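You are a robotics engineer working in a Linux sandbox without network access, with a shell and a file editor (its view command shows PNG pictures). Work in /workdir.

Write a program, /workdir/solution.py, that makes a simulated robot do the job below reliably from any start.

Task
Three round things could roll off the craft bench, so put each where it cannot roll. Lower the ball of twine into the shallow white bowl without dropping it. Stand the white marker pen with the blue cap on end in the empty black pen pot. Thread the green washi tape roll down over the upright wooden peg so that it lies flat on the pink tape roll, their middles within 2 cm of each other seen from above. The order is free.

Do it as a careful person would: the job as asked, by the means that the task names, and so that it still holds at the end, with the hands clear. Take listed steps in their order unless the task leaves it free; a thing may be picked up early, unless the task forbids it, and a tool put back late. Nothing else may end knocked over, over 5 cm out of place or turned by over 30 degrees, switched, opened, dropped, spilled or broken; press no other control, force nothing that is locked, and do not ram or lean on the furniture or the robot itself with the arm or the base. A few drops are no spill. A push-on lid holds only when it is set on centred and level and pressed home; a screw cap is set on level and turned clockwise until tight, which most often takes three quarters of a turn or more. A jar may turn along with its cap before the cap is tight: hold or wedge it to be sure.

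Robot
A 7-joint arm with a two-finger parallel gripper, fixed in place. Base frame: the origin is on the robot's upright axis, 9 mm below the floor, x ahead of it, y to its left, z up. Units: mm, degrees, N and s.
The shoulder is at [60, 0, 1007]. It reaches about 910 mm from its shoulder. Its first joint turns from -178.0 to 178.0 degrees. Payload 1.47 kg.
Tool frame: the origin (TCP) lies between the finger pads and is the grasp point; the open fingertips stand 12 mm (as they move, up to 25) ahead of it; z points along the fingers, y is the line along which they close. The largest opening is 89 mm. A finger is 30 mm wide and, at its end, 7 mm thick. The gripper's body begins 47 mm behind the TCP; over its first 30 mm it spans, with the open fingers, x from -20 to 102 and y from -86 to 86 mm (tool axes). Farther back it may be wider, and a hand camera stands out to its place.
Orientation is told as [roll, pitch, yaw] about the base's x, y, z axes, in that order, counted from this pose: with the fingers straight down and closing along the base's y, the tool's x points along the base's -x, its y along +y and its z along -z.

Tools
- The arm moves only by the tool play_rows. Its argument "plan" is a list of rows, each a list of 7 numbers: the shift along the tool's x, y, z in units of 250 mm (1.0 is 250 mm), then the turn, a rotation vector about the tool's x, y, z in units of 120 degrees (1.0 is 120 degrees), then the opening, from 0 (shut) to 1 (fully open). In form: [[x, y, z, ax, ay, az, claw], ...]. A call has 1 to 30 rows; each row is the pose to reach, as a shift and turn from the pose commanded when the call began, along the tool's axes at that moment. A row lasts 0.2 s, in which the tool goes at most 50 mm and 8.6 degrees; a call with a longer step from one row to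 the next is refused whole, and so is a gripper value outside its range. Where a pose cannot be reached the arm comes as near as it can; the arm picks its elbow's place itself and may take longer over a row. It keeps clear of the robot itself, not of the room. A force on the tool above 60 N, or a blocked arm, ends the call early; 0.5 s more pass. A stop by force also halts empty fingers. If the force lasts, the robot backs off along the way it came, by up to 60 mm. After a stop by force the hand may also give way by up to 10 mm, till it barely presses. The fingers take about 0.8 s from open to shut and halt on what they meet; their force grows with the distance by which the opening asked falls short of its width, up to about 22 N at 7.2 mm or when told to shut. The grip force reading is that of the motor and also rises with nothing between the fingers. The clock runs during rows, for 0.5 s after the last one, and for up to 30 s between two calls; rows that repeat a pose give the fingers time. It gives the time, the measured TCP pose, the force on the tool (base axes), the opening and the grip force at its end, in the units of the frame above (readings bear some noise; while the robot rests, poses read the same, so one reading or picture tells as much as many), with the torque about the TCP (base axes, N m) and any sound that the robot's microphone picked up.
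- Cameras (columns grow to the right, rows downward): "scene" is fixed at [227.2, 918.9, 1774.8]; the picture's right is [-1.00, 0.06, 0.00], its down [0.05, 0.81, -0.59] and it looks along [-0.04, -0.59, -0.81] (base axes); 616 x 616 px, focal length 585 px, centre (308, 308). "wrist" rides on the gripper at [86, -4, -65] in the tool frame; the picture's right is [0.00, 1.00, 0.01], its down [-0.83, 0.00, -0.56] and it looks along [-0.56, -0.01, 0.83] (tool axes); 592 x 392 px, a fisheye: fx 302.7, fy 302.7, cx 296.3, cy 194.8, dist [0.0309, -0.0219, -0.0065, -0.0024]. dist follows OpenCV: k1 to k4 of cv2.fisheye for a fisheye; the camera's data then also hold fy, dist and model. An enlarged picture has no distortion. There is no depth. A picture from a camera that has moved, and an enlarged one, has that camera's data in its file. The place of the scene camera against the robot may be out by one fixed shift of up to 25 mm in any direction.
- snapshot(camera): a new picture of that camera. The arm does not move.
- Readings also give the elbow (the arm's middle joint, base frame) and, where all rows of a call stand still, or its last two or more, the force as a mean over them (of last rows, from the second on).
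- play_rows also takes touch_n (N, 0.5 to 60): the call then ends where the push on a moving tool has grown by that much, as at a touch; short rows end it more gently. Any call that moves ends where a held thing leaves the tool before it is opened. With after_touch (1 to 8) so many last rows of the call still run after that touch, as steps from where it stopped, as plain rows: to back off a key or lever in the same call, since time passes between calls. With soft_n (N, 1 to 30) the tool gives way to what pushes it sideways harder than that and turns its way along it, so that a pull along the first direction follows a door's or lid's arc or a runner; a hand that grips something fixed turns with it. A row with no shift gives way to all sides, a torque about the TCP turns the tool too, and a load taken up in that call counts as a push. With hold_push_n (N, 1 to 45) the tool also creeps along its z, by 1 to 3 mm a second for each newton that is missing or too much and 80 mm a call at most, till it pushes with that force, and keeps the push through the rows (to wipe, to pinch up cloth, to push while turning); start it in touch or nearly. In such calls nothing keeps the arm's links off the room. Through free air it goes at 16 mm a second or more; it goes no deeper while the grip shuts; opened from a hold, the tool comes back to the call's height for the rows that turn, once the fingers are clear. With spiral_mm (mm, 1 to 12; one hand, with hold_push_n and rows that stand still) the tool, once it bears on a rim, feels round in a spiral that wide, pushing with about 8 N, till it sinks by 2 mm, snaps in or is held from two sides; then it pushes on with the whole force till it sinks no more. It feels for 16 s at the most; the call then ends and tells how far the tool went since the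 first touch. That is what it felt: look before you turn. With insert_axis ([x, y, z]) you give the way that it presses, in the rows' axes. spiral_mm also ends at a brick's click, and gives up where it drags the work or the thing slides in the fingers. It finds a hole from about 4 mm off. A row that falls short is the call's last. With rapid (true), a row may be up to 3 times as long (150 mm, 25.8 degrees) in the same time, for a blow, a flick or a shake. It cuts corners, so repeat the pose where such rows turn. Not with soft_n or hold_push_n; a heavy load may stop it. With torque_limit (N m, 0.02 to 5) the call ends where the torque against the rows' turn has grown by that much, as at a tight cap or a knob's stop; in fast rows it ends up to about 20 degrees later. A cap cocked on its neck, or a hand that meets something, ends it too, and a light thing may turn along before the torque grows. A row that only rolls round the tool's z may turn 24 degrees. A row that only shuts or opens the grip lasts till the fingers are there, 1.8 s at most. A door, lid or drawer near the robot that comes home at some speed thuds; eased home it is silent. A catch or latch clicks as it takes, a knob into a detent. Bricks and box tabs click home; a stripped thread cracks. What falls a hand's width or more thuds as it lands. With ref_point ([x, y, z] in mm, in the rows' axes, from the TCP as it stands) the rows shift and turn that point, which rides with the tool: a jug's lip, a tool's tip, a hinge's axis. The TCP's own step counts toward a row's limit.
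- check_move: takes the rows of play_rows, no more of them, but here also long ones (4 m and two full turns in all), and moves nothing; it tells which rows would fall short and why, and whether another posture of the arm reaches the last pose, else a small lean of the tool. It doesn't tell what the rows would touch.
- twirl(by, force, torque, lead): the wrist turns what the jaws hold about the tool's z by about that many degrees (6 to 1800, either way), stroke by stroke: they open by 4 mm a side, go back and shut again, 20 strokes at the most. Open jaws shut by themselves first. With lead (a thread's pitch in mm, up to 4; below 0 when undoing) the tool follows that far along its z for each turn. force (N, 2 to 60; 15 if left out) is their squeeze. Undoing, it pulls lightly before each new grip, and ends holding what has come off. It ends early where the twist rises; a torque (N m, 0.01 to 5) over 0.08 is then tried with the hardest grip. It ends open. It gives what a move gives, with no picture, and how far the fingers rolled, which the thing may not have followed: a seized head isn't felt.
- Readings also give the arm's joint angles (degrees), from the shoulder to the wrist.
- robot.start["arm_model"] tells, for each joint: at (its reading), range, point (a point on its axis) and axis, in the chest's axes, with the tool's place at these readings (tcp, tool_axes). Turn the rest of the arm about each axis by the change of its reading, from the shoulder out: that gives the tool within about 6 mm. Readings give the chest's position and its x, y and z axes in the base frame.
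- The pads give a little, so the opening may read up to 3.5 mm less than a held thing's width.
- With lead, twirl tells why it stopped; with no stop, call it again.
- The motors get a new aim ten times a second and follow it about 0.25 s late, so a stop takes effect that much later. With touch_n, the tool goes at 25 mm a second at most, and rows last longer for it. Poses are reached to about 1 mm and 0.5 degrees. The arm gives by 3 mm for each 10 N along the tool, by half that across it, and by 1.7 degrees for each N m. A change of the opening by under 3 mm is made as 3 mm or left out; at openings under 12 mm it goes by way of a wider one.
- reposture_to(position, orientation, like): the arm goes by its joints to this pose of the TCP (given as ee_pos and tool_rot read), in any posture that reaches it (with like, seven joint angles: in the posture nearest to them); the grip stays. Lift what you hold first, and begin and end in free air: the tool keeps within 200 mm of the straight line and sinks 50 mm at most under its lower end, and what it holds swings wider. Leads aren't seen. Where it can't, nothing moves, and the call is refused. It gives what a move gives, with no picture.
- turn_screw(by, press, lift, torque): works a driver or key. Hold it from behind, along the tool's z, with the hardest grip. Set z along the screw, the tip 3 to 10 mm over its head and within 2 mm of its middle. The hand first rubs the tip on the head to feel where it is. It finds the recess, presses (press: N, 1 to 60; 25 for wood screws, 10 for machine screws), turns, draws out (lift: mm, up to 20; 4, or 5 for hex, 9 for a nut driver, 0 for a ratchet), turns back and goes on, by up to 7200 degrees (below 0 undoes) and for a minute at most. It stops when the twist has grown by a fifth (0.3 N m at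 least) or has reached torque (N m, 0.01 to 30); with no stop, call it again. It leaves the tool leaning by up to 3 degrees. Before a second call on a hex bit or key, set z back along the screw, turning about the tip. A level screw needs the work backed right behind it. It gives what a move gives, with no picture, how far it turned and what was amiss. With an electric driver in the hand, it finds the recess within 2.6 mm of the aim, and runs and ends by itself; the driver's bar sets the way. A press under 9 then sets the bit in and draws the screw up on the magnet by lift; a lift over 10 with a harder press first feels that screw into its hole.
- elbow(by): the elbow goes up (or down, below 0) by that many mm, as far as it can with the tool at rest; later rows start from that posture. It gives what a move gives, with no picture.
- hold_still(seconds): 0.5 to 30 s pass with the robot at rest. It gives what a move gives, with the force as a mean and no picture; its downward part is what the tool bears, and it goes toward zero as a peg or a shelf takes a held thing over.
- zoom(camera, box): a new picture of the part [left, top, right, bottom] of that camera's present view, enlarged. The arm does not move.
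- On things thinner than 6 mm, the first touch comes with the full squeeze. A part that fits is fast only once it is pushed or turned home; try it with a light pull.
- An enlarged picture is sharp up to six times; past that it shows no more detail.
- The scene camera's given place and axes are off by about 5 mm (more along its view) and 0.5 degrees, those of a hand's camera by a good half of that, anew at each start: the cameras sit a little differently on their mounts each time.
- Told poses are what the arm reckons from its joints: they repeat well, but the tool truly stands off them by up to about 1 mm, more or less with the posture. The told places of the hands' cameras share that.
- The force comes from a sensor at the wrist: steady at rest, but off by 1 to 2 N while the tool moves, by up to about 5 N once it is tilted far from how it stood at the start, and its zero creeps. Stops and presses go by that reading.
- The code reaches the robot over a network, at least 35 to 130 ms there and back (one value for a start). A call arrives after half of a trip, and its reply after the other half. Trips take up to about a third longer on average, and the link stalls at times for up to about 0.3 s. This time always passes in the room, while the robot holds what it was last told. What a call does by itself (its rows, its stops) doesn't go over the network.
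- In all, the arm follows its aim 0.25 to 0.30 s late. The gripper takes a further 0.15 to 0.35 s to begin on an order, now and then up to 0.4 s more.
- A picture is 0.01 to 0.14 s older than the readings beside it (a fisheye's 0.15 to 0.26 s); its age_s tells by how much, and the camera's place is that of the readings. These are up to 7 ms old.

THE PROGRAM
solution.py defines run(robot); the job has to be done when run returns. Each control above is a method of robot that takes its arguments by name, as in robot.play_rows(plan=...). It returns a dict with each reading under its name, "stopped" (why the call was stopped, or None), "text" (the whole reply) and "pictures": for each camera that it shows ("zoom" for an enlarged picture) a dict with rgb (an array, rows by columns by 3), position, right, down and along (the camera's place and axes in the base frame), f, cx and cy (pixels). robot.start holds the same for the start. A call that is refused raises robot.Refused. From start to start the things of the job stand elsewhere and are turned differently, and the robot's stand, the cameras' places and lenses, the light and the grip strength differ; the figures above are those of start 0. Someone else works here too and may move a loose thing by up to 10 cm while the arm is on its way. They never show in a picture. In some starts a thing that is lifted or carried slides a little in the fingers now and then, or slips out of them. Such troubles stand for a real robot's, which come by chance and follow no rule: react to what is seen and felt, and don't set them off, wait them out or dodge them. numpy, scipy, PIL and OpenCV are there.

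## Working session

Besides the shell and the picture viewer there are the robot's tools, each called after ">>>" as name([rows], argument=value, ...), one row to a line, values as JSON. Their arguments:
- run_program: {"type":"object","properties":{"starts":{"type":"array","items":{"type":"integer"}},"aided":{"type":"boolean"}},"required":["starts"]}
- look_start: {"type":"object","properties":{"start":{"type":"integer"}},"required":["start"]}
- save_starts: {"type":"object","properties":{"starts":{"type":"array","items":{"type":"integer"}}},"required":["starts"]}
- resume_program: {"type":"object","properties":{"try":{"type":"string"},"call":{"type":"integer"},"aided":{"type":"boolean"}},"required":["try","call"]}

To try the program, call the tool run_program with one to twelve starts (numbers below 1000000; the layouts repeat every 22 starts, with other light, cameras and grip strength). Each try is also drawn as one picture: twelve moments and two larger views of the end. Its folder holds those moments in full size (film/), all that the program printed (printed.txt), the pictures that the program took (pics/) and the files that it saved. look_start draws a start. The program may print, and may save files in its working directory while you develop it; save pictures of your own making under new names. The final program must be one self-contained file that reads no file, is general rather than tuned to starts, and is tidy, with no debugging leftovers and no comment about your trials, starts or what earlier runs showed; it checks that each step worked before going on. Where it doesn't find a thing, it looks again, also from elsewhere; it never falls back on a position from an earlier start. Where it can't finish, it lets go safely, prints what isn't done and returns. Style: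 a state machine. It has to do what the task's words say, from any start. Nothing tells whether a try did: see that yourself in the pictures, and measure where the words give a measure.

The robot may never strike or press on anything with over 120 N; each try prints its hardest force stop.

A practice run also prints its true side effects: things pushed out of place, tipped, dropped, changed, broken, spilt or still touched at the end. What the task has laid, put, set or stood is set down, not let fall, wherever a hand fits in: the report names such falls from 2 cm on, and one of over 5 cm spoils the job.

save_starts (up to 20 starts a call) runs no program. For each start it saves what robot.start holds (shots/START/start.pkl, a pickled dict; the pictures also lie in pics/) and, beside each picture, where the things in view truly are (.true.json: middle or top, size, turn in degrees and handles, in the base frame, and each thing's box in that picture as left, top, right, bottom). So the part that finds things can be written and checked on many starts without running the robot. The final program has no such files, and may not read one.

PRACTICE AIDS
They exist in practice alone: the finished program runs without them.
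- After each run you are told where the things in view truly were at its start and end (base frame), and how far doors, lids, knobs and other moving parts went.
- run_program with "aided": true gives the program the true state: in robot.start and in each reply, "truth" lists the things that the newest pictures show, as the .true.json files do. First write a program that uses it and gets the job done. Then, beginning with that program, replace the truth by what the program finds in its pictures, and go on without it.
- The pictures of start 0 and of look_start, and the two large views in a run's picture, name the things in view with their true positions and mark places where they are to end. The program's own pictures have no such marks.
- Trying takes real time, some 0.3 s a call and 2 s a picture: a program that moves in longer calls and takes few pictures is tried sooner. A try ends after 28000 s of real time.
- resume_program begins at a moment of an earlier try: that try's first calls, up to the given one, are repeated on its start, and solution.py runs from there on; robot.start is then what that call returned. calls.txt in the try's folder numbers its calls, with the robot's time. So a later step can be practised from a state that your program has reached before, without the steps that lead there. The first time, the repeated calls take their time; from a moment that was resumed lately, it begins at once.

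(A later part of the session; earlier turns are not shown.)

>>> run_program(starts=[700018,701031,702044,703057,704070,705083,706096,707109,708122,709135,710148])

```text
start 700018: the program ran to its end; ended at 251 s after 188 calls; force stops 0; side effects: none; picture: runs/036_start700018/film.png
truly, at the start (base frame, mm): ball of twine middle [441.0, 136.0, 883.0], turned -29.0 degrees; bead dish middle [579.0, 25.0, 865.0], turned -130.0 degrees; marker pen middle [322.0, 389.0, 856.0], turned 76.0 degrees; pen pot middle [142.0, 738.0, 900.0], turned 123.0 degrees; washi tape roll middle [567.0, 248.0, 854.0], turned -116.0 degrees; washi tape roll middle [351.0, 541.0, 866.0], turned 3.0 degrees
truly, at the end (base frame, mm): ball of twine middle [578.0, 24.0, 890.0], turned -46.0 degrees; bead dish middle [578.0, 25.0, 865.0], turned -130.0 degrees; marker pen middle [139.0, 739.0, 925.0], turned 88.0 degrees; pen pot middle [142.0, 738.0, 900.0], turned 123.0 degrees; washi tape roll middle [350.0, 540.0, 882.0], turned -80.0 degrees; washi tape roll middle [351.0, 541.0, 866.0], turned 3.0 degrees; red blending brush middle [736.0, 172.0, 888.0], turned -60.0 degrees; blue blending brush middle [666.0, 237.0, 888.0], turned 6.0 degrees; folded card front middle [913.0, -17.0, 877.0], turned to 31.0 degrees (shut 0.0, open 180.0); green card middle [845.0, 155.0, 846.0], turned -52.0 degrees
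truly, parts that move: folded card front turns from 0 (shut) to 180 (open) degrees: 31 at the start, 31 to 31 on the way, 31 at the end; blue ink pad lid turns from 0 (shut) to 178 (open) degrees: -0 at the start, -0 to -0 on the way, -0 at the end; red ink pad lid turns from 0 (shut) to 178 (open) degrees: -0 at the start, -0 to -0 on the way, -0 at the end
APPROACH: the marker pen is no longer where it was
ball of twine: in its place
green tape roll: in its place
marker pen: in its place

start 701031: the program ran to its end; ended at 226 s after 161 calls; force stops 0; side effects: none; picture: runs/036_start701031/film.png
truly, at the start (base frame, mm): ball of twine middle [530.0, 197.0, 870.0], turned -28.0 degrees; bead dish middle [679.0, 132.0, 853.0], turned 48.0 degrees; marker pen middle [215.0, 518.0, 844.0], turned 76.0 degrees; pen pot middle [170.0, 697.0, 885.0], turned 54.0 degrees; washi tape roll middle [461.0, 464.0, 843.0], turned 11.0 degrees; washi tape roll middle [388.0, 571.0, 856.0], turned -121.0 degrees
truly, at the end (base frame, mm): ball of twine middle [677.0, 134.0, 877.0], turned -69.0 degrees; bead dish middle [678.0, 132.0, 853.0], turned 48.0 degrees; marker pen middle [168.0, 699.0, 908.0], turned -110.0 degrees; pen pot middle [170.0, 697.0, 885.0], turned 54.0 degrees; washi tape roll middle [385.0, 570.0, 872.0], turned 23.0 degrees; washi tape roll middle [388.0, 571.0, 856.0], turned -121.0 degrees; red blending brush middle [821.0, 284.0, 877.0], turned -97.0 degrees; blue blending brush middle [770.0, 359.0, 877.0], turned -53.0 degrees; green card middle [912.0, 221.0, 835.0], turned -49.0 degrees; end of the washi roll middle [678.0, 388.0, 843.0], turned -46.0 degrees; green blending brush middle [865.0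, 327.0, 877.0], turned -60.0 degrees; washi tape roll middle [684.0, 416.0, 843.0], turned -46.0 degrees
truly, parts that move: folded card front turns from 0 (shut) to 180 (open) degrees: 31 at the start, 31 to 31 on the way, 31 at the end; blue ink pad lid turns from 0 (shut) to 178 (open) degrees: -0 at the start, -0 to -0 on the way, -0 at the end; red ink pad lid turns from 0 (shut) to 178 (open) degrees: -0 at the start, -0 to -0 on the way, -0 at the end
ball of twine: in its place
green tape roll: in its place
marker pen: in its place

start 702044: the program ran to its end; ended at 211 s after 165 calls; force stops 0; side effects: none; picture: runs/036_start702044/film.png
truly, at the start (base frame, mm): ball of twine middle [517.0, 143.0, 855.0], turned -179.0 degrees; bead dish middle [698.0, 43.0, 838.0], turned -59.0 degrees; marker pen middle [343.0, 315.0, 830.0], turned -12.0 degrees; pen pot middle [111.0, 696.0, 872.0], turned -74.0 degrees; washi tape roll middle [468.0, 411.0, 828.0], turned -74.0 degrees; washi tape roll middle [426.0, 533.0, 840.0], turned 80.0 degrees
truly, at the end (base frame, mm): ball of twine middle [697.0, 44.0, 862.0], turned 168.0 degrees; bead dish middle [698.0, 44.0, 838.0], turned -59.0 degrees; marker pen middle [107.0, 699.0, 896.0], turned 60.0 degrees; pen pot middle [111.0, 696.0, 872.0], turned -74.0 degrees; washi tape roll middle [421.0, 535.0, 856.0], turned -33.0 degrees; washi tape roll middle [426.0, 533.0, 840.0], turned 80.0 degrees; red blending brush middle [765.0, 195.0, 861.0], turned -28.0 degrees; green card middle [912.0, 157.0, 820.0], turned -52.0 degrees; blue blending brush middle [758.0, 316.0, 861.0], turned -82.0 degrees; green blending brush middle [885.0, 254.0, 861.0], turned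 -93.0 degrees; end of the washi roll middle [692.0, 334.0, 828.0], turned -49.0 degrees; folded card front middle [1023.0, 28.0, 850.0], turned to 31.0 degrees (shut 0.0, open 180.0)
truly, parts that move: folded card front turns from 0 (shut) to 180 (open) degrees: 31 at the start, 31 to 31 on the way, 31 at the end; blue ink pad lid turns from 0 (shut) to 178 (open) degrees: -0 at the start, -0 to -0 on the way, -0 at the end; red ink pad lid turns from 0 (shut) to 178 (open) degrees: -0 at the start, -0 to -0 on the way, -0 at the end
ball of twine: in its place
green tape roll: in its place
marker pen: in its place

start 703057: the program ran to its end; ended at 232 s after 169 calls; force stops 0; side effects: none; picture: runs/036_start703057/film.png
truly, at the start (base frame, mm): ball of twine middle [484.0, 316.0, 842.0], turned 149.0 degrees; bead dish middle [592.0, 170.0, 826.0], turned 37.0 degrees; marker pen middle [436.0, 399.0, 818.0], turned 27.0 degrees; pen pot middle [28.0, 750.0, 862.0], turned -103.0 degrees; washi tape roll middle [303.0, 432.0, 816.0], turned 25.0 degrees; washi tape roll middle [304.0, 589.0, 829.0], turned -29.0 degrees
truly, at the end (base frame, mm): ball of twine middle [590.0, 172.0, 849.0], turned 130.0 degrees; bead dish middle [591.0, 172.0, 826.0], turned 37.0 degrees; marker pen middle [24.0, 750.0, 887.0], turned 97.0 degrees; pen pot middle [28.0, 751.0, 862.0], turned -103.0 degrees; washi tape roll middle [299.0, 586.0, 844.0], turned 63.0 degrees; washi tape roll middle [304.0, 589.0, 829.0], turned -29.0 degrees; red blending brush middle [706.0, 246.0, 849.0], turned 11.0 degrees; blue blending brush middle [650.0, 339.0, 849.0], turned -24.0 degrees; green blending brush middle [776.0, 349.0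, 849.0], turned -38.0 degrees; green card middle [833.0, 257.0, 809.0], turned -47.0 degrees; end of the washi roll middle [603.0, 414.0, 816.0], turned -44.0 degrees; washi tape roll middle [608.0, 441.0, 816.0], turned -44.0 degrees
truly, parts that move: folded card front turns from 0 (shut) to 180 (open) degrees: 31 at the start, 31 to 31 on the way, 31 at the end; blue ink pad lid turns from 0 (shut) to 178 (open) degrees: -0 at the start, -0 to -0 on the way, -0 at the end; red ink pad lid turns from 0 (shut) to 178 (open) degrees: -0 at the start, -0 to -0 on the way, -0 at the end
ball of twine: in its place
green tape roll: in its place
marker pen: in its place

start 704070: the program ran to its end; ended at 246 s after 187 calls; force stops 0; side effects: none; picture: runs/036_start704070/film.png
truly, at the start (base frame, mm): ball of twine middle [517.0, 424.0, 853.0], turned -147.0 degrees; bead dish middle [631.0, 279.0, 837.0], turned 111.0 degrees; marker pen middle [315.0, 398.0, 829.0], turned 37.0 degrees; pen pot middle [145.0, 614.0, 873.0], turned 89.0 degrees; washi tape roll middle [249.0, 471.0, 827.0], turned 74.0 degrees; washi tape roll middle [314.0, 575.0, 839.0], turned -113.0 degrees
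truly, at the end (base frame, mm): ball of twine middle [629.0, 278.0, 860.0], turned -163.0 degrees; bead dish middle [631.0, 278.0, 837.0], turned 111.0 degrees; marker pen middle [141.0, 619.0, 898.0], turned 104.0 degrees; pen pot middle [145.0, 614.0, 873.0], turned 89.0 degrees; washi tape roll middle [308.0, 575.0, 855.0], turned 41.0 degrees; washi tape roll middle [314.0, 575.0, 839.0], turned -113.0 degrees; red blending brush middle [743.0, 278.0, 860.0], turned -54.0 degrees; blue blending brush middle [684.0, 389.0, 860.0], turned -19.0 degrees; end of the washi roll middle [613.0, 425.0, 827.0], turned -41.0 degrees; green blending brush middle [813.0, 364.0, 860.0], turned 12.0 degrees; green card middle [856.0, 277.0, 819.0], turned -44.0 degrees; washi tape roll middle [616.0, 453.0, 827.0], turned -41.0 degrees; washi tape strip middle [731.0, 483.0, 838.0], turned -46.0 degrees; washi tape strip middle [766.0, 507.0, 838.0], turned -64.0 degrees; folded card front middle [985.0, 164.0, 849.0], turned to 31.0 degrees (shut 0.0, open 180.0); acrylic stamping block middle [736.0, 518.0, 828.0], turned -55.0 degrees
truly, parts that move: folded card front turns from 0 (shut) to 180 (open) degrees: 31 at the start, 31 to 31 on the way, 31 at the end; blue ink pad lid turns from 0 (shut) to 178 (open) degrees: -0 at the start, -0 to -0 on the way, -0 at the end; red ink pad lid turns from 0 (shut) to 178 (open) degrees: -0 at the start, -0 to -0 on the way, -0 at the end
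TAKE: the marker pen isn't between the fingers
ball of twine: in its place
green tape roll: in its place
marker pen: in its place

start 705083: the program ran to its end; ended at 231 s after 167 calls; force stops 0; side effects: none; picture: runs/036_start705083/film.png
truly, at the start (base frame, mm): ball of twine middle [476.0, 245.0, 750.0], turned 38.0 degrees; bead dish middle [620.0, 129.0, 736.0], turned -144.0 degrees; marker pen middle [333.0, 367.0, 729.0], turned 2.0 degrees; pen pot middle [8.0, 688.0, 767.0], turned 151.0 degrees; washi tape roll middle [473.0, 367.0, 727.0], turned -51.0 degrees; washi tape roll middle [313.0, 561.0, 738.0], turned -51.0 degrees; tape peg stand middle [312.0, 563.0, 778.0], turned -47.0 degrees
truly, at the end (base frame, mm): ball of twine middle [618.0, 129.0, 756.0], turned 21.0 degrees; bead dish middle [618.0, 129.0, 736.0], turned -144.0 degrees; marker pen middle [5.0, 688.0, 788.0], turned 98.0 degrees; pen pot middle [8.0, 688.0, 767.0], turned 151.0 degrees; washi tape roll middle [312.0, 563.0, 752.0], turned -55.0 degrees; washi tape roll middle [313.0, 561.0, 738.0], turned -51.0 degrees; red blending brush middle [666.0, 293.0, 757.0], turned -21.0 degrees; blue blending brush middle [637.0, 354.0, 757.0], turned -70.0 degrees; green card middle [810.0, 287.0, 720.0], turned -44.0 degrees; folded card front middle [921.0, 167.0, 746.0], turned to 31.0 degrees (shut 0.0, open 180.0); end of the washi roll middle [595.0, 415.0, 727.0], turned -41.0 degrees; folded card middle [921.0, 160.0, 720.0], turned -96.0 degrees
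truly, parts that move: folded card front turns from 0 (shut) to 180 (open) degrees: 31 at the start, 31 to 31 on the way, 31 at the end; blue ink pad lid turns from 0 (shut) to 178 (open) degrees: -0 at the start, -0 to -0 on the way, -0 at the end; red ink pad lid turns from 0 (shut) to 178 (open) degrees: -0 at the start, -0 to -0 on the way, -0 at the end; die press cover plate turns from 0 (shut) to 112 (open) degrees: -0 at the start, -0 to -0 on the way, -0 at the end; die press carriage slides from 0 (shut) to 241 (open) mm: 0 at the start, 0 to 0 on the way, 0 at the end
ball of twine: in its place
green tape roll: in its place
marker pen: in its place

start 706096: the program ran to its end; ended at 226 s after 170 calls; force stops 0; side effects: none; picture: runs/036_start706096/film.png
truly, at the start (base frame, mm): ball of twine middle [476.0, 325.0, 865.0], turned -36.0 degrees; bead dish middle [525.0, 204.0, 849.0], turned 164.0 degrees; marker pen middle [236.0, 555.0, 841.0], turned -17.0 degrees; pen pot middle [57.0, 743.0, 884.0], turned -91.0 degrees; washi tape roll middle [408.0, 510.0, 839.0], turned -160.0 degrees; washi tape roll middle [324.0, 607.0, 851.0], turned -2.0 degrees
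truly, at the end (base frame, mm): ball of twine middle [523.0, 202.0, 872.0], turned -70.0 degrees; bead dish middle [524.0, 203.0, 849.0], turned 164.0 degrees; marker pen middle [55.0, 742.0, 908.0], turned 56.0 degrees; pen pot middle [57.0, 743.0, 884.0], turned -91.0 degrees; washi tape roll middle [319.0, 611.0, 867.0], turned -179.0 degrees; washi tape roll middle [324.0, 607.0, 851.0], turned -2.0 degrees; blue blending brush middle [710.0, 377.0, 873.0], turned -31.0 degrees; end of the washi roll middle [633.0, 453.0, 839.0], turned -39.0 degrees
truly, parts that move: blue ink pad lid turns from 0 (shut) to 178 (open) degrees: -0 at the start, -0 to -0 on the way, -0 at the end; red ink pad lid turns from 0 (shut) to 178 (open) degrees: -0 at the start, -0 to -0 on the way, -0 at the end
ball of twine: in its place
green tape roll: in its place
marker pen: in its place

start 707109: the program ran to its end; ended at 210 s after 167 calls; force stops 0; side effects: none; picture: runs/036_start707109/film.png
truly, at the start (base frame, mm): ball of twine middle [446.0, 257.0, 769.0], turned -23.0 degrees; bead dish middle [684.0, 15.0, 755.0], turned 163.0 degrees; marker pen middle [372.0, 337.0, 748.0], turned -152.0 degrees; pen pot middle [146.0, 606.0, 787.0], turned 60.0 degrees; washi tape roll middle [300.0, 407.0, 746.0], turned -180.0 degrees; washi tape roll middle [392.0, 523.0, 757.0], turned -142.0 degrees
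truly, at the end (base frame, mm): ball of twine middle [682.0, 16.0, 776.0], turned -54.0 degrees; bead dish middle [683.0, 16.0, 755.0], turned 165.0 degrees; marker pen middle [146.0, 603.0, 810.0], turned 47.0 degrees; pen pot middle [146.0, 606.0, 787.0], turned 60.0 degrees; washi tape roll middle [396.0, 527.0, 771.0], turned -121.0 degrees; washi tape roll middle [392.0, 523.0, 757.0], turned -142.0 degrees; red blending brush middle [724.0, 198.0, 776.0], turned -37.0 degrees; blue blending brush middle [670.0, 275.0, 776.0], turned -58.0 degrees; green card middle [853.0, 179.0, 739.0], turned -52.0 degrees; folded card front middle [952.0, 63.0, 765.0], turned to 31.0 degrees (shut 0.0, open 180.0); green blending brush middle [728.0, 300.0, 776.0], turned -35.0 degrees; folded card middle [957.0, 58.0, 739.0], turned -47.0 degrees
truly, parts that move: folded card front turns from 0 (shut) to 180 (open) degrees: 31 at the start, 31 to 31 on the way, 31 at the end; blue ink pad lid turns from 0 (shut) to 178 (open) degrees: -0 at the start, -0 to -0 on the way, -0 at the end; red ink pad lid turns from 0 (shut) to 178 (open) degrees: -0 at the start, -0 to -0 on the way, -0 at the end
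ball of twine: in its place
green tape roll: in its place
marker pen: in its place

start 708122: the program ran to its end; ended at 240 s after 189 calls; force stops 0; side effects: none; picture: runs/036_start708122/film.png
truly, at the start (base frame, mm): ball of twine middle [415.0, 342.0, 881.0], turned 69.0 degrees; bead dish middle [489.0, 113.0, 864.0], turned -118.0 degrees; marker pen middle [330.0, 297.0, 854.0], turned -44.0 degrees; pen pot middle [230.0, 414.0, 897.0], turned 50.0 degrees; washi tape roll middle [498.0, 372.0, 853.0], turned 34.0 degrees; washi tape roll middle [308.0, 557.0, 867.0], turned 176.0 degrees
truly, at the end (base frame, mm): ball of twine middle [486.0, 113.0, 888.0], turned 36.0 degrees; bead dish middle [488.0, 113.0, 864.0], turned -118.0 degrees; marker pen middle [231.0, 415.0, 921.0], turned 41.0 degrees; pen pot middle [230.0, 414.0, 897.0], turned 50.0 degrees; washi tape roll middle [309.0, 553.0, 883.0], turned 74.0 degrees; washi tape roll middle [307.0, 557.0, 867.0], turned 176.0 degrees; blue blending brush middle [682.0, 266.0, 887.0], turned -76.0 degrees; red blending brush middle [745.0, 196.0, 887.0], turned 11.0 degrees; end of the washi roll middle [623.0, 367.0, 853.0], turned -44.0 degrees
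truly, parts that move: blue ink pad lid turns from 0 (shut) to 178 (open) degrees: -0 at the start, -0 to -0 on the way, -0 at the end; red ink pad lid turns from 0 (shut) to 178 (open) degrees: -0 at the start, -0 to -0 on the way, -0 at the end
APPROACH: the ball of twine is no longer where it was
ball of twine: in its place
green tape roll: in its place
marker pen: in its place

start 709135: the program ran to its end; ended at 248 s after 184 calls; force stops 0; side effects: none; picture: runs/036_start709135/film.png
truly, at the start (base frame, mm): ball of twine middle [545.0, 154.0, 779.0], turned 164.0 degrees; bead dish middle [726.0, -61.0, 764.0], turned -61.0 degrees; marker pen middle [510.0, 302.0, 756.0], turned 48.0 degrees; pen pot middle [223.0, 794.0, 794.0], turned 5.0 degrees; washi tape roll middle [564.0, 426.0, 755.0], turned 62.0 degrees; washi tape roll middle [442.0, 513.0, 767.0], turned -31.0 degrees; tape peg stand middle [445.0, 514.0, 809.0], turned -31.0 degrees
truly, at the end (base frame, mm): ball of twine middle [724.0, -61.0, 786.0], turned 144.0 degrees; bead dish middle [724.0, -60.0, 764.0], turned -61.0 degrees; marker pen middle [220.0, 794.0, 816.0], turned -113.0 degrees; pen pot middle [223.0, 794.0, 794.0], turned 5.0 degrees; washi tape roll middle [445.0, 514.0, 782.0], turned 45.0 degrees; washi tape roll middle [442.0, 513.0, 767.0], turned -31.0 degrees; folded card front middle [960.0, 32.0, 775.0], turned to 31.0 degrees (shut 0.0, open 180.0); folded card middle [959.0, 25.0, 748.0], turned -96.0 degrees
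truly, parts that move: folded card front turns from 0 (shut) to 180 (open) degrees: 31 at the start, 31 to 31 on the way, 31 at the end; blue ink pad lid turns from 0 (shut) to 178 (open) degrees: -0 at the start, -0 to -0 on the way, -0 at the end; red ink pad lid turns from 0 (shut) to 178 (open) degrees: -0 at the start, -0 to -0 on the way, -0 at the end; die press crank turns from 0 (shut) to 360 (open) degrees: 0 at the start, 0 to 0 on the way, 0 at the end; tape runner roller turns from 0 (shut) to 360 (open) degrees: -0 at the start, -0 to -0 on the way, -0 at the end; tape runner cover turns from 0 (shut) to 150 (open) degrees: 0 at the start, 0 to 0 on the way, 0 at the end; die press cover plate turns from 0 (shut) to 112 (open) degrees: -0 at the start, -0 to -0 on the way, -0 at the end
APPROACH: the ball of twine is no longer where it was
ball of twine: in its place
green tape roll: in its place
marker pen: in its place

start 710148: the program ran to its end; ended at 225 s after 165 calls; force stops 0; side effects: none; picture: runs/036_start710148/film.png
truly, at the start (base frame, mm): ball of twine middle [474.0, 208.0, 762.0], turned 124.0 degrees; bead dish middle [574.0, 141.0, 746.0], turned -90.0 degrees; marker pen middle [211.0, 486.0, 738.0], turned 172.0 degrees; pen pot middle [274.0, 678.0, 778.0], turned 169.0 degrees; washi tape roll middle [313.0, 416.0, 736.0], turned -4.0 degrees; washi tape roll middle [385.0, 503.0, 747.0], turned 84.0 degrees
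truly, at the end (base frame, mm): ball of twine middle [571.0, 141.0, 769.0], turned 132.0 degrees; bead dish middle [572.0, 141.0, 746.0], turned -91.0 degrees; marker pen middle [268.0, 686.0, 800.0], turned 76.0 degrees; pen pot middle [274.0, 678.0, 778.0], turned 169.0 degrees; washi tape roll middle [383.0, 506.0, 761.0], turned -35.0 degrees; washi tape roll middle [386.0, 503.0, 747.0], turned 84.0 degrees; red blending brush middle [693.0, 169.0, 766.0], turned -58.0 degrees; end of the washi roll middle [635.0, 316.0, 736.0], turned -50.0 degrees; washi tape roll middle [642.0, 339.0, 736.0], turned -50.0 degrees; green card middle [828.0, 155.0, 729.0], turned -53.0 degrees; blue blending brush middle [748.0, 309.0, 766.0], turned -37.0 degrees; green blending brush middle [811.0, 262.0, 766.0], turned -64.0 degrees; folded card front middle [925.0, 40.0, 756.0], turned to 31.0 degrees (shut 0.0, open 180.0)
truly, parts that move: folded card front turns from 0 (shut) to 180 (open) degrees: 31 at the start, 31 to 31 on the way, 31 at the end; blue ink pad lid turns from 0 (shut) to 178 (open) degrees: -0 at the start, -0 to -0 on the way, -0 at the end; red ink pad lid turns from 0 (shut) to 178 (open) degrees: -0 at the start, -0 to -0 on the way, -0 at the end; die press crank turns from 0 (shut) to 360 (open) degrees: 0 at the start, 0 to 0 on the way, 0 at the end; tape runner roller turns from 0 (shut) to 360 (open) degrees: -0 at the start, -0 to -0 on the way, -0 at the end
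ball of twine: in its place
green tape roll: in its place
marker pen: in its place
```

>>> run_program(starts=[711161,712174,713187,714200,715213,716226,717239,718252,719265,720278,721291])

```text
start 711161: the program ran to its end; ended at 218 s after 167 calls; force stops 0; side effects: none; picture: runs/037_start711161/film.png
truly, at the start (base frame, mm): ball of twine middle [591.0, 300.0, 826.0], turned -76.0 degrees; bead dish middle [729.0, 102.0, 809.0], turned 152.0 degrees; marker pen middle [412.0, 235.0, 799.0], turned -45.0 degrees; pen pot middle [326.0, 685.0, 838.0], turned -169.0 degrees; washi tape roll middle [260.0, 491.0, 798.0], turned -13.0 degrees; washi tape roll middle [422.0, 557.0, 810.0], turned 15.0 degrees; tape peg stand middle [426.0, 556.0, 849.0], turned -39.0 degrees; end of the washi roll middle [682.0, 341.0, 798.0], turned -52.0 degrees; blue blending brush middle [735.0, 269.0, 831.0], turned -14.0 degrees; washi tape roll middle [690.0, 367.0, 798.0], turned -52.0 degrees
truly, at the end (base frame, mm): ball of twine middle [728.0, 102.0, 833.0], turned -97.0 degrees; bead dish middle [729.0, 102.0, 809.0], turned 152.0 degrees; marker pen middle [322.0, 689.0, 859.0], turned 38.0 degrees; pen pot middle [326.0, 685.0, 838.0], turned -169.0 degrees; washi tape roll middle [427.0, 555.0, 825.0], turned 5.0 degrees; washi tape roll middle [423.0, 558.0, 810.0], turned 14.0 degrees; red blending brush middle [815.0, 230.0, 831.0], turned -46.0 degrees; blue blending brush middle [735.0, 269.0, 831.0], turned -14.0 degrees; green card middle [888.0, 158.0, 791.0], turned -55.0 degrees; folded card front middle [992.0, 28.0, 820.0], turned to 31.0 degrees (shut 0.0, open 180.0); folded card middle [997.0, 22.0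, 791.0], turned -50.0 degrees; green blending brush middle [809.0, 329.0, 831.0], turned -23.0 degrees; end of the washi roll middle [682.0, 341.0, 798.0], turned -52.0 degrees; washi tape roll middle [690.0, 367.0, 798.0], turned -52.0 degrees; gift tag middle [943.0, 287.0, 791.0], turned 32.0 degrees
truly, parts that move: folded card front turns from 0 (shut) to 180 (open) degrees: 31 at the start, 31 to 31 on the way, 31 at the end; red ink pad lid turns from 0 (shut) to 178 (open) degrees: -0 at the start, -0 to -0 on the way, -0 at the end; blue ink pad lid turns from 0 (shut) to 178 (open) degrees: -0 at the start, -0 to -0 on the way, -0 at the end
ball of twine: in its place
green tape roll: in its place
marker pen: in its place

start 712174: the program ran to its end; ended at 233 s after 176 calls; force stops 0; side effects: none; picture: runs/037_start712174/film.png
truly, at the start (base frame, mm): ball of twine middle [582.0, 297.0, 768.0], turned 1.0 degrees; bead dish middle [685.0, 64.0, 753.0], turned -157.0 degrees; marker pen middle [286.0, 412.0, 745.0], turned -19.0 degrees; pen pot middle [242.0, 707.0, 783.0], turned -23.0 degrees; washi tape roll middle [493.0, 417.0, 743.0], turned 176.0 degrees; washi tape roll middle [426.0, 501.0, 754.0], turned 119.0 degrees; tape peg stand middle [428.0, 497.0, 791.0], turned -31.0 degrees
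truly, at the end (base frame, mm): ball of twine middle [684.0, 64.0, 775.0], turned -23.0 degrees; bead dish middle [685.0, 65.0, 753.0], turned -157.0 degrees; marker pen middle [239.0, 713.0, 804.0], turned 79.0 degrees; pen pot middle [242.0, 707.0, 783.0], turned -23.0 degrees; washi tape roll middle [429.0, 496.0, 768.0], turned -143.0 degrees; washi tape roll middle [426.0, 501.0, 754.0], turned 119.0 degrees; red blending brush middle [725.0, 180.0, 773.0], turned -43.0 degrees; blue blending brush middle [694.0, 241.0, 773.0], turned -44.0 degrees; green card middle [868.0, 168.0, 736.0], turned -52.0 degrees; folded card front middle [966.0, 53.0, 762.0], turned to 31.0 degrees (shut 0.0, open 180.0); end of the washi roll middle [673.0, 326.0, 743.0], turned -49.0 degrees; folded card middle [971.0, 48.0, 736.0], turned -47.0 degrees; green blending brush middle [842.0, 286.0, 773.0], turned -77.0 degrees; washi tape roll middle [680.0, 351.0, 743.0], turned -49.0 degrees
truly, parts that move: folded card front turns from 0 (shut) to 180 (open) degrees: 31 at the start, 31 to 31 on the way, 31 at the end; blue ink pad lid turns from 0 (shut) to 178 (open) degrees: -0 at the start, -0 to -0 on the way, -0 at the end; red ink pad lid turns from 0 (shut) to 178 (open) degrees: -0 at the start, -0 to -0 on the way, -0 at the end; tape runner cover turns from 0 (shut) to 150 (open) degrees: 0 at the start, 0 to 0 on the way, 0 at the end; die press crank turns from 0 (shut) to 360 (open) degrees: 0 at the start, 0 to 0 on the way, 0 at the end; tape runner roller turns from 0 (shut) to 360 (open) degrees: -0 at the start, -0 to -0 on the way, -0 at the end
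ball of twine: in its place
green tape roll: in its place
marker pen: in its place

start 713187: the program ran to its end; ended at 267 s after 207 calls; force stops 0; side effects: none; picture: runs/037_start713187/film.png
truly, at the start (base frame, mm): ball of twine middle [566.0, 234.0, 758.0], turned 147.0 degrees; bead dish middle [685.0, 155.0, 743.0], turned 64.0 degrees; marker pen middle [424.0, 392.0, 736.0], turned -4.0 degrees; pen pot middle [289.0, 581.0, 776.0], turned 10.0 degrees; washi tape roll middle [430.0, 628.0, 734.0], turned 101.0 degrees; washi tape roll middle [437.0, 544.0, 746.0], turned -28.0 degrees
truly, at the end (base frame, mm): ball of twine middle [683.0, 156.0, 764.0], turned 97.0 degrees; bead dish middle [683.0, 155.0, 743.0], turned 64.0 degrees; marker pen middle [286.0, 584.0, 799.0], turned 42.0 degrees; pen pot middle [289.0, 581.0, 776.0], turned 10.0 degrees; washi tape roll middle [436.0, 538.0, 760.0], turned 97.0 degrees; washi tape roll middle [437.0, 544.0, 746.0], turned -28.0 degrees; blue blending brush middle [737.0, 261.0, 764.0], turned -101.0 degrees; red blending brush middle [811.0, 241.0, 764.0], turned -37.0 degrees; green card middle [881.0, 202.0, 728.0], turned -54.0 degrees; end of the washi roll middle [689.0, 366.0, 735.0], turned -51.0 degrees; folded card front middle [977.0, 85.0, 754.0], turned to 31.0 degrees (shut 0.0, open 180.0); washi tape roll middle [696.0, 390.0, 734.0], turned -51.0 degrees; folded card middle [982.0, 79.0, 728.0], turned -49.0 degrees; green blending brush middle [857.0, 366.0, 764.0], turned -8.0 degrees
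truly, parts that move: folded card front turns from 0 (shut) to 180 (open) degrees: 31 at the start, 31 to 31 on the way, 31 at the end; blue ink pad lid turns from 0 (shut) to 178 (open) degrees: -0 at the start, -0 to -0 on the way, -0 at the end; red ink pad lid turns from 0 (shut) to 178 (open) degrees: -0 at the start, -0 to -0 on the way, -0 at the end
APPROACH: the ball of twine is no longer where it was
ball of twine: in its place
green tape roll: in its place
marker pen: in its place

start 714200: the program ran to its end; ended at 239 s after 188 calls; force stops 0; side effects: none; picture: runs/037_start714200/film.png
truly, at the start (base frame, mm): ball of twine middle [654.0, 165.0, 789.0], turned 115.0 degrees; bead dish middle [749.0, 68.0, 774.0], turned -49.0 degrees; marker pen middle [326.0, 356.0, 766.0], turned -38.0 degrees; pen pot middle [206.0, 518.0, 803.0], turned 46.0 degrees; washi tape roll middle [452.0, 313.0, 765.0], turned -78.0 degrees; washi tape roll middle [341.0, 525.0, 777.0], turned -177.0 degrees
truly, at the end (base frame, mm): ball of twine middle [746.0, 68.0, 796.0], turned 124.0 degrees; bead dish middle [747.0, 68.0, 774.0], turned -49.0 degrees; marker pen middle [207.0, 521.0, 824.0], turned 42.0 degrees; pen pot middle [206.0, 518.0, 803.0], turned 46.0 degrees; washi tape roll middle [347.0, 525.0, 792.0], turned -25.0 degrees; washi tape roll middle [341.0, 525.0, 777.0], turned -177.0 degrees; red blending brush middle [747.0, 229.0, 796.0], turned 15.0 degrees; folded card front middle [940.0, 93.0, 785.0], turned to 31.0 degrees (shut 0.0, open 180.0); folded card middle [943.0, 86.0, 758.0], turned -65.0 degrees; blue blending brush middle [708.0, 303.0, 796.0], turned -81.0 degrees; green card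 middle [844.0, 248.0, 758.0], turned -44.0 degrees; green blending brush middle [780.0, 321.0, 796.0], turned -45.0 degrees
truly, parts that move: folded card front turns from 0 (shut) to 180 (open) degrees: 31 at the start, 31 to 31 on the way, 31 at the end; red ink pad lid turns from 0 (shut) to 178 (open) degrees: -0 at the start, -0 to -0 on the way, -0 at the end; blue ink pad lid turns from 0 (shut) to 178 (open) degrees: -0 at the start, -0 to -0 on the way, -0 at the end
TAKE: the fingers met something on their way down
ball of twine: in its place
green tape roll: in its place
marker pen: in its place

start 715213: the program ran to its end; ended at 225 s after 172 calls; force stops 0; side effects: none; picture: runs/037_start715213/film.png
truly, at the start (base frame, mm): ball of twine middle [592.0, 225.0, 861.0], turned -11.0 degrees; bead dish middle [525.0, 53.0, 844.0], turned -150.0 degrees; marker pen middle [424.0, 283.0, 835.0], turned -87.0 degrees; pen pot middle [159.0, 640.0, 875.0], turned 54.0 degrees; washi tape roll middle [276.0, 307.0, 834.0], turned -74.0 degrees; washi tape roll middle [384.0, 481.0, 846.0], turned -106.0 degrees
truly, at the end (base frame, mm): ball of twine middle [523.0, 52.0, 868.0], turned -27.0 degrees; bead dish middle [525.0, 53.0, 844.0], turned -150.0 degrees; marker pen middle [159.0, 638.0, 898.0], turned 82.0 degrees; pen pot middle [159.0, 640.0, 875.0], turned 54.0 degrees; washi tape roll middle [383.0, 477.0, 862.0], turned -12.0 degrees; washi tape roll middle [384.0, 481.0, 846.0], turned -106.0 degrees; blue blending brush middle [724.0, 172.0, 867.0], turned -77.0 degrees; end of the washi roll middle [657.0, 286.0, 834.0], turned -50.0 degrees
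truly, parts that move: blue ink pad lid turns from 0 (shut) to 178 (open) degrees: -0 at the start, -0 to -0 on the way, -0 at the end; red ink pad lid turns from 0 (shut) to 178 (open) degrees: -0 at the start, -0 to -0 on the way, -0 at the end
ball of twine: in its place
green tape roll: in its place
marker pen: in its place

start 716226: the program ran to its end; ended at 214 s after 163 calls; force stops 0; side effects: none; picture: runs/037_start716226/film.png
truly, at the start (base frame, mm): ball of twine middle [473.0, 483.0, 746.0], turned 64.0 degrees; bead dish middle [632.0, 146.0, 732.0], turned 102.0 degrees; marker pen middle [410.0, 356.0, 725.0], turned -172.0 degrees; pen pot middle [128.0, 581.0, 764.0], turned 128.0 degrees; washi tape roll middle [277.0, 503.0, 723.0], turned 21.0 degrees; washi tape roll middle [347.0, 568.0, 734.0], turned -138.0 degrees; tape peg stand middle [346.0, 565.0, 775.0], turned -27.0 degrees
truly, at the end (base frame, mm): ball of twine middle [630.0, 145.0, 752.0], turned 28.0 degrees; bead dish middle [630.0, 146.0, 732.0], turned 101.0 degrees; marker pen middle [123.0, 588.0, 786.0], turned 57.0 degrees; pen pot middle [128.0, 581.0, 764.0], turned 128.0 degrees; washi tape roll middle [347.0, 565.0, 748.0], turned 18.0 degrees; washi tape roll middle [347.0, 568.0, 734.0], turned -138.0 degrees; red blending brush middle [697.0, 281.0, 752.0], turned -46.0 degrees; green card middle [841.0, 290.0, 716.0], turned -44.0 degrees; blue blending brush middle [741.0, 401.0, 752.0], turned -27.0 degrees; end of the washi roll middle [627.0, 418.0, 723.0], turned -41.0 degrees; folded card front middle [954.0, 191.0, 742.0], turned to 31.0 degrees (shut 0.0, open 180.0)
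truly, parts that move: folded card front turns from 0 (shut) to 180 (open) degrees: 31 at the start, 31 to 31 on the way, 31 at the end; blue ink pad lid turns from 0 (shut) to 178 (open) degrees: -0 at the start, -0 to -0 on the way, -0 at the end; red ink pad lid turns from 0 (shut) to 178 (open) degrees: -0 at the start, -0 to -0 on the way, -0 at the end
ball of twine: in its place
green tape roll: in its place
marker pen: in its place

start 717239: the program ran to its end; ended at 235 s after 171 calls; force stops 0; side effects: none; picture: runs/037_start717239/film.png
truly, at the start (base frame, mm): ball of twine middle [384.0, 380.0, 874.0], turned -40.0 degrees; bead dish middle [797.0, 72.0, 856.0], turned 86.0 degrees; marker pen middle [207.0, 520.0, 845.0], turned -168.0 degrees; pen pot middle [24.0, 730.0, 886.0], turned -20.0 degrees; washi tape roll middle [534.0, 337.0, 844.0], turned 44.0 degrees; washi tape roll middle [328.0, 627.0, 857.0], turned 154.0 degrees
truly, at the end (base frame, mm): ball of twine middle [796.0, 73.0, 881.0], turned -84.0 degrees; bead dish middle [796.0, 72.0, 856.0], turned 86.0 degrees; marker pen middle [17.0, 735.0, 908.0], turned 107.0 degrees; pen pot middle [24.0, 731.0, 886.0], turned -20.0 degrees; washi tape roll middle [329.0, 622.0, 873.0], turned 75.0 degrees; washi tape roll middle [328.0, 627.0, 857.0], turned 154.0 degrees; red blending brush middle [734.0, 329.0, 879.0], turned -23.0 degrees; folded card front middle [1028.0, 187.0, 867.0], turned to 31.0 degrees (shut 0.0, open 180.0); green card middle [897.0, 301.0, 837.0], turned -44.0 degrees; folded card middle [1035.0, 181.0, 837.0], turned -39.0 degrees; green blending brush middle [789.0, 376.0, 879.0], turned -50.0 degrees
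truly, parts that move: folded card front turns from 0 (shut) to 180 (open) degrees: 31 at the start, 31 to 31 on the way, 31 at the end; blue ink pad lid turns from 0 (shut) to 178 (open) degrees: -0 at the start, -0 to -0 on the way, -0 at the end; red ink pad lid turns from 0 (shut) to 178 (open) degrees: -0 at the start, -0 to -0 on the way, -0 at the end
ball of twine: in its place
green tape roll: in its place
marker pen: in its place

start 718252: the program ran to its end; ended at 218 s after 164 calls; force stops 0; side effects: none; picture: runs/037_start718252/film.png
truly, at the start (base frame, mm): ball of twine middle [474.0, 485.0, 787.0], turned 160.0 degrees; bead dish middle [695.0, 177.0, 772.0], turned -21.0 degrees; marker pen middle [285.0, 493.0, 763.0], turned 81.0 degrees; pen pot middle [-7.0, 815.0, 800.0], turned -71.0 degrees; washi tape roll middle [323.0, 386.0, 762.0], turned 154.0 degrees; washi tape roll middle [282.0, 635.0, 774.0], turned 28.0 degrees; tape peg stand middle [286.0, 632.0, 812.0], turned -49.0 degrees
truly, at the end (base frame, mm): ball of twine middle [694.0, 177.0, 793.0], turned 126.0 degrees; bead dish middle [694.0, 177.0, 772.0], turned -21.0 degrees; marker pen middle [-7.0, 815.0, 821.0], turned 94.0 degrees; pen pot middle [-7.0, 815.0, 800.0], turned -71.0 degrees; washi tape roll middle [286.0, 632.0, 788.0], turned 168.0 degrees; washi tape roll middle [282.0, 635.0, 774.0], turned 28.0 degrees; red blending brush middle [697.0, 354.0, 794.0], turned -18.0 degrees; folded card front middle [934.0, 251.0, 783.0], turned to 31.0 degrees (shut 0.0, open 180.0); green card middle [813.0, 354.0, 755.0], turned -43.0 degrees; folded card middle [940.0, 246.0, 755.0], turned -38.0 degrees; green blending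 brush middle [754.0, 441.0, 794.0], turned -70.0 degrees; blue blending brush middle [669.0, 469.0, 794.0], turned 8.0 degrees
truly, parts that move: folded card front turns from 0 (shut) to 180 (open) degrees: 31 at the start, 31 to 31 on the way, 31 at the end; blue ink pad lid turns from 0 (shut) to 178 (open) degrees: -0 at the start, -0 to -0 on the way, -0 at the end; red ink pad lid turns from 0 (shut) to 178 (open) degrees: -0 at the start, -0 to -0 on the way, -0 at the end; die press cover plate turns from 0 (shut) to 112 (open) degrees: -0 at the start, -0 to -0 on the way, -0 at the end; die press carriage slides from 0 (shut) to 254 (open) mm: 0 at the start, 0 to 0 on the way, 0 at the end
ball of twine: in its place
green tape roll: in its place
marker pen: in its place

start 719265: the program ran to its end; ended at 255 s after 193 calls; force stops 0; side effects: none; picture: runs/037_start719265/film.png
truly, at the start (base frame, mm): ball of twine middle [548.0, 250.0, 864.0], turned -161.0 degrees; bead dish middle [709.0, 120.0, 846.0], turned 70.0 degrees; marker pen middle [564.0, 448.0, 836.0], turned -43.0 degrees; pen pot middle [307.0, 690.0, 877.0], turned -179.0 degrees; washi tape roll middle [269.0, 498.0, 835.0], turned 20.0 degrees; washi tape roll middle [383.0, 594.0, 848.0], turned -73.0 degrees
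truly, at the end (base frame, mm): ball of twine middle [708.0, 120.0, 871.0], turned -171.0 degrees; bead dish middle [709.0, 120.0, 846.0], turned 70.0 degrees; marker pen middle [306.0, 691.0, 900.0], turned 38.0 degrees; pen pot middle [307.0, 690.0, 877.0], turned -179.0 degrees; washi tape roll middle [384.0, 591.0, 864.0], turned 13.0 degrees; washi tape roll middle [383.0, 594.0, 848.0], turned -73.0 degrees; red blending brush middle [807.0, 274.0, 868.0], turned 1.0 degrees; blue blending brush middle [745.0, 355.0, 868.0], turned -55.0 degrees; green card middle [926.0, 251.0, 827.0], turned -47.0 degrees; end of the washi roll middle [689.0, 410.0, 835.0], turned -44.0 degrees; folded card front middle [1049.0, 131.0, 857.0], turned to 31.0 degrees (shut 0.0, open 180.0)
truly, parts that move: folded card front turns from 0 (shut) to 180 (open) degrees: 31 at the start, 31 to 31 on the way, 31 at the end; blue ink pad lid turns from 0 (shut) to 178 (open) degrees: -0 at the start, -0 to -0 on the way, -0 at the end; red ink pad lid turns from 0 (shut) to 178 (open) degrees: -0 at the start, -0 to -0 on the way, -0 at the end
APPROACH: the ball of twine is no longer where it was
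ball of twine: in its place
green tape roll: in its place
marker pen: in its place

start 720278: the program ran to its end; ended at 223 s after 167 calls; force stops 0; side effects: none; picture: runs/037_start720278/film.png
truly, at the start (base frame, mm): ball of twine middle [611.0, 140.0, 751.0], turned -30.0 degrees; bead dish middle [760.0, 26.0, 735.0], turned -76.0 degrees; marker pen middle [460.0, 371.0, 725.0], turned -102.0 degrees; pen pot middle [263.0, 659.0, 760.0], turned -57.0 degrees; washi tape roll middle [568.0, 413.0, 725.0], turned -71.0 degrees; washi tape roll middle [437.0, 537.0, 736.0], turned 30.0 degrees; tape peg stand middle [438.0, 532.0, 778.0], turned -54.0 degrees
truly, at the end (base frame, mm): ball of twine middle [758.0, 27.0, 758.0], turned -43.0 degrees; bead dish middle [759.0, 27.0, 735.0], turned -76.0 degrees; marker pen middle [262.0, 661.0, 779.0], turned 90.0 degrees; pen pot middle [263.0, 659.0, 760.0], turned -57.0 degrees; washi tape roll middle [438.0, 532.0, 750.0], turned -26.0 degrees; washi tape roll middle [438.0, 538.0, 736.0], turned 30.0 degrees; folded card front middle [1001.0, 112.0, 744.0], turned to 31.0 degrees (shut 0.0, open 180.0); green card middle [900.0, 222.0, 718.0], turned -50.0 degrees; folded card middle [1006.0, 106.0, 718.0], turned -45.0 degrees; blue blending brush middle [751.0, 306.0, 754.0], turned -53.0 degrees; red blending brush middle [850.0, 297.0, 754.0], turned -102.0 degrees
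truly, parts that move: folded card front turns from 0 (shut) to 180 (open) degrees: 31 at the start, 31 to 31 on the way, 31 at the end; blue ink pad lid turns from 0 (shut) to 178 (open) degrees: -0 at the start, -0 to -0 on the way, -0 at the end; red ink pad lid turns from 0 (shut) to 178 (open) degrees: -0 at the start, -0 to -0 on the way, -0 at the end; tape runner cover turns from 0 (shut) to 150 (open) degrees: 0 at the start, 0 to 0 on the way, 0 at the end; tape runner roller turns from 0 (shut) to 360 (open) degrees: -0 at the start, -0 to -0 on the way, -0 at the end
ball of twine: in its place
green tape roll: in its place
marker pen: in its place

start 721291: the program ran to its end; ended at 245 s after 190 calls; force stops 0; side effects: none; picture: runs/037_start721291/film.png
truly, at the start (base frame, mm): ball of twine middle [394.0, 349.0, 770.0], turned -159.0 degrees; bead dish middle [690.0, 98.0, 755.0], turned -168.0 degrees; marker pen middle [205.0, 449.0, 747.0], turned -144.0 degrees; pen pot middle [76.0, 542.0, 784.0], turned 66.0 degrees; washi tape roll middle [311.0, 394.0, 746.0], turned -32.0 degrees; washi tape roll middle [262.0, 591.0, 757.0], turned 153.0 degrees
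truly, at the end (base frame, mm): ball of twine middle [688.0, 98.0, 776.0], turned 162.0 degrees; bead dish middle [688.0, 97.0, 755.0], turned -167.0 degrees; marker pen middle [76.0, 541.0, 805.0], turned -41.0 degrees; pen pot middle [76.0, 542.0, 784.0], turned 66.0 degrees; washi tape roll middle [265.0, 589.0, 771.0], turned 41.0 degrees; washi tape roll middle [262.0, 591.0, 757.0], turned 153.0 degrees; red blending brush middle [619.0, 317.0, 776.0], turned -45.0 degrees; folded card front middle [892.0, 236.0, 766.0], turned to 31.0 degrees (shut 0.0, open 180.0); folded card middle [898.0, 232.0, 739.0], turned -37.0 degrees; green card middle [772.0, 335.0, 739.0], turned -42.0 degrees
truly, parts that move: folded card front turns from 0 (shut) to 180 (open) degrees: 31 at the start, 31 to 31 on the way, 31 at the end; blue ink pad lid turns from 0 (shut) to 178 (open) degrees: -0 at the start, -0 to -0 on the way, -0 at the end; red ink pad lid turns from 0 (shut) to 178 (open) degrees: -0 at the start, -0 to -0 on the way, -0 at the end
APPROACH: the ball of twine is no longer where it was
ball of twine: in its place
green tape roll: in its place
marker pen: in its place
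```

View /workdir/runs/036_start704070/film.png

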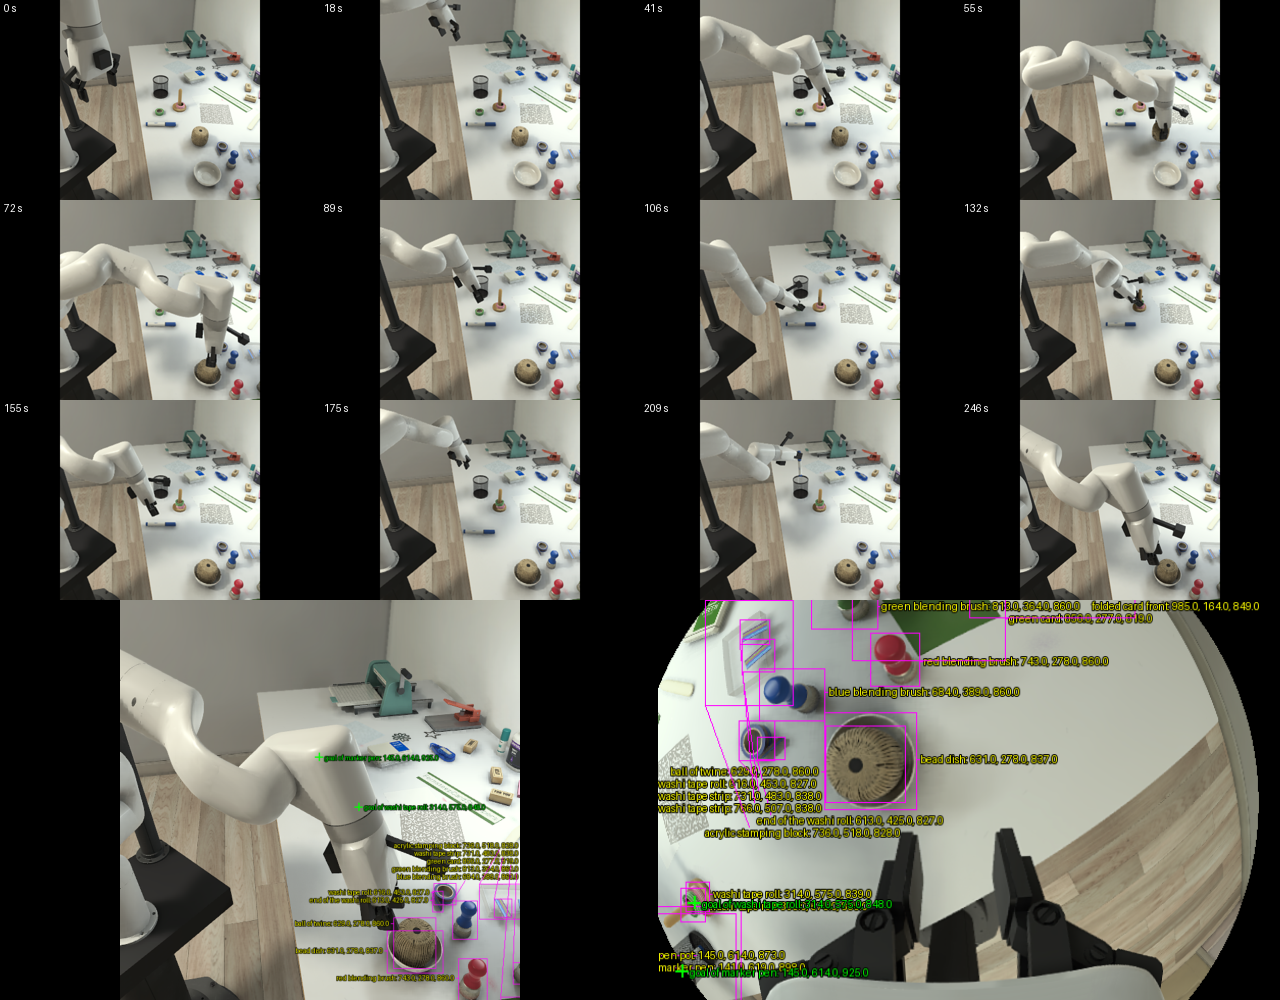

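```bash
cd /workdir/runs/037_start714200 && ls; ls pics | wc -l; cut -c1-170 calls.txt | grep -n -E "touch" | head -20; ls pics | grep zoom | grep png | tr '\n' ' '
```

```text
calls.txt
film
film.png
pics
printed.txt
solution.py
106
005_zoom.png 008_zoom.png 012_zoom.png 015_zoom.png 019_zoom.png 022_zoom.png 027_zoom.png 031_zoom.png 034_zoom.png 038_zoom.png 043_zoom.png 048_zoom.png 053_zoom.png 057_zoom.png 058_zoom.png 062_zoom.png 072_zoom.png 076_zoom.png 079_zoom.png 083_zoom.png 086_zoom.png 090_zoom.png 095_zoom.png 099_zoom.png 104_zoom.png 111_zoom.png 112_zoom.png 116_zoom.png 129_zoom.png 132_zoom.png 135_zoom.png 139_zoom.png 142_zoom.png 145_zoom.png 150_zoom.png 159_zoom.png 162_zoom.png 165_zoom.png 168_zoom.png 173_zoom.png 177_zoom.png 182_zoom.png 190_zoom.png 191_zoom.png 194_zoom.png 202_zoom.png 205_zoom.png 209_zoom.png 212_zoom.png 215_zoom.png 218_zoom.png 
```

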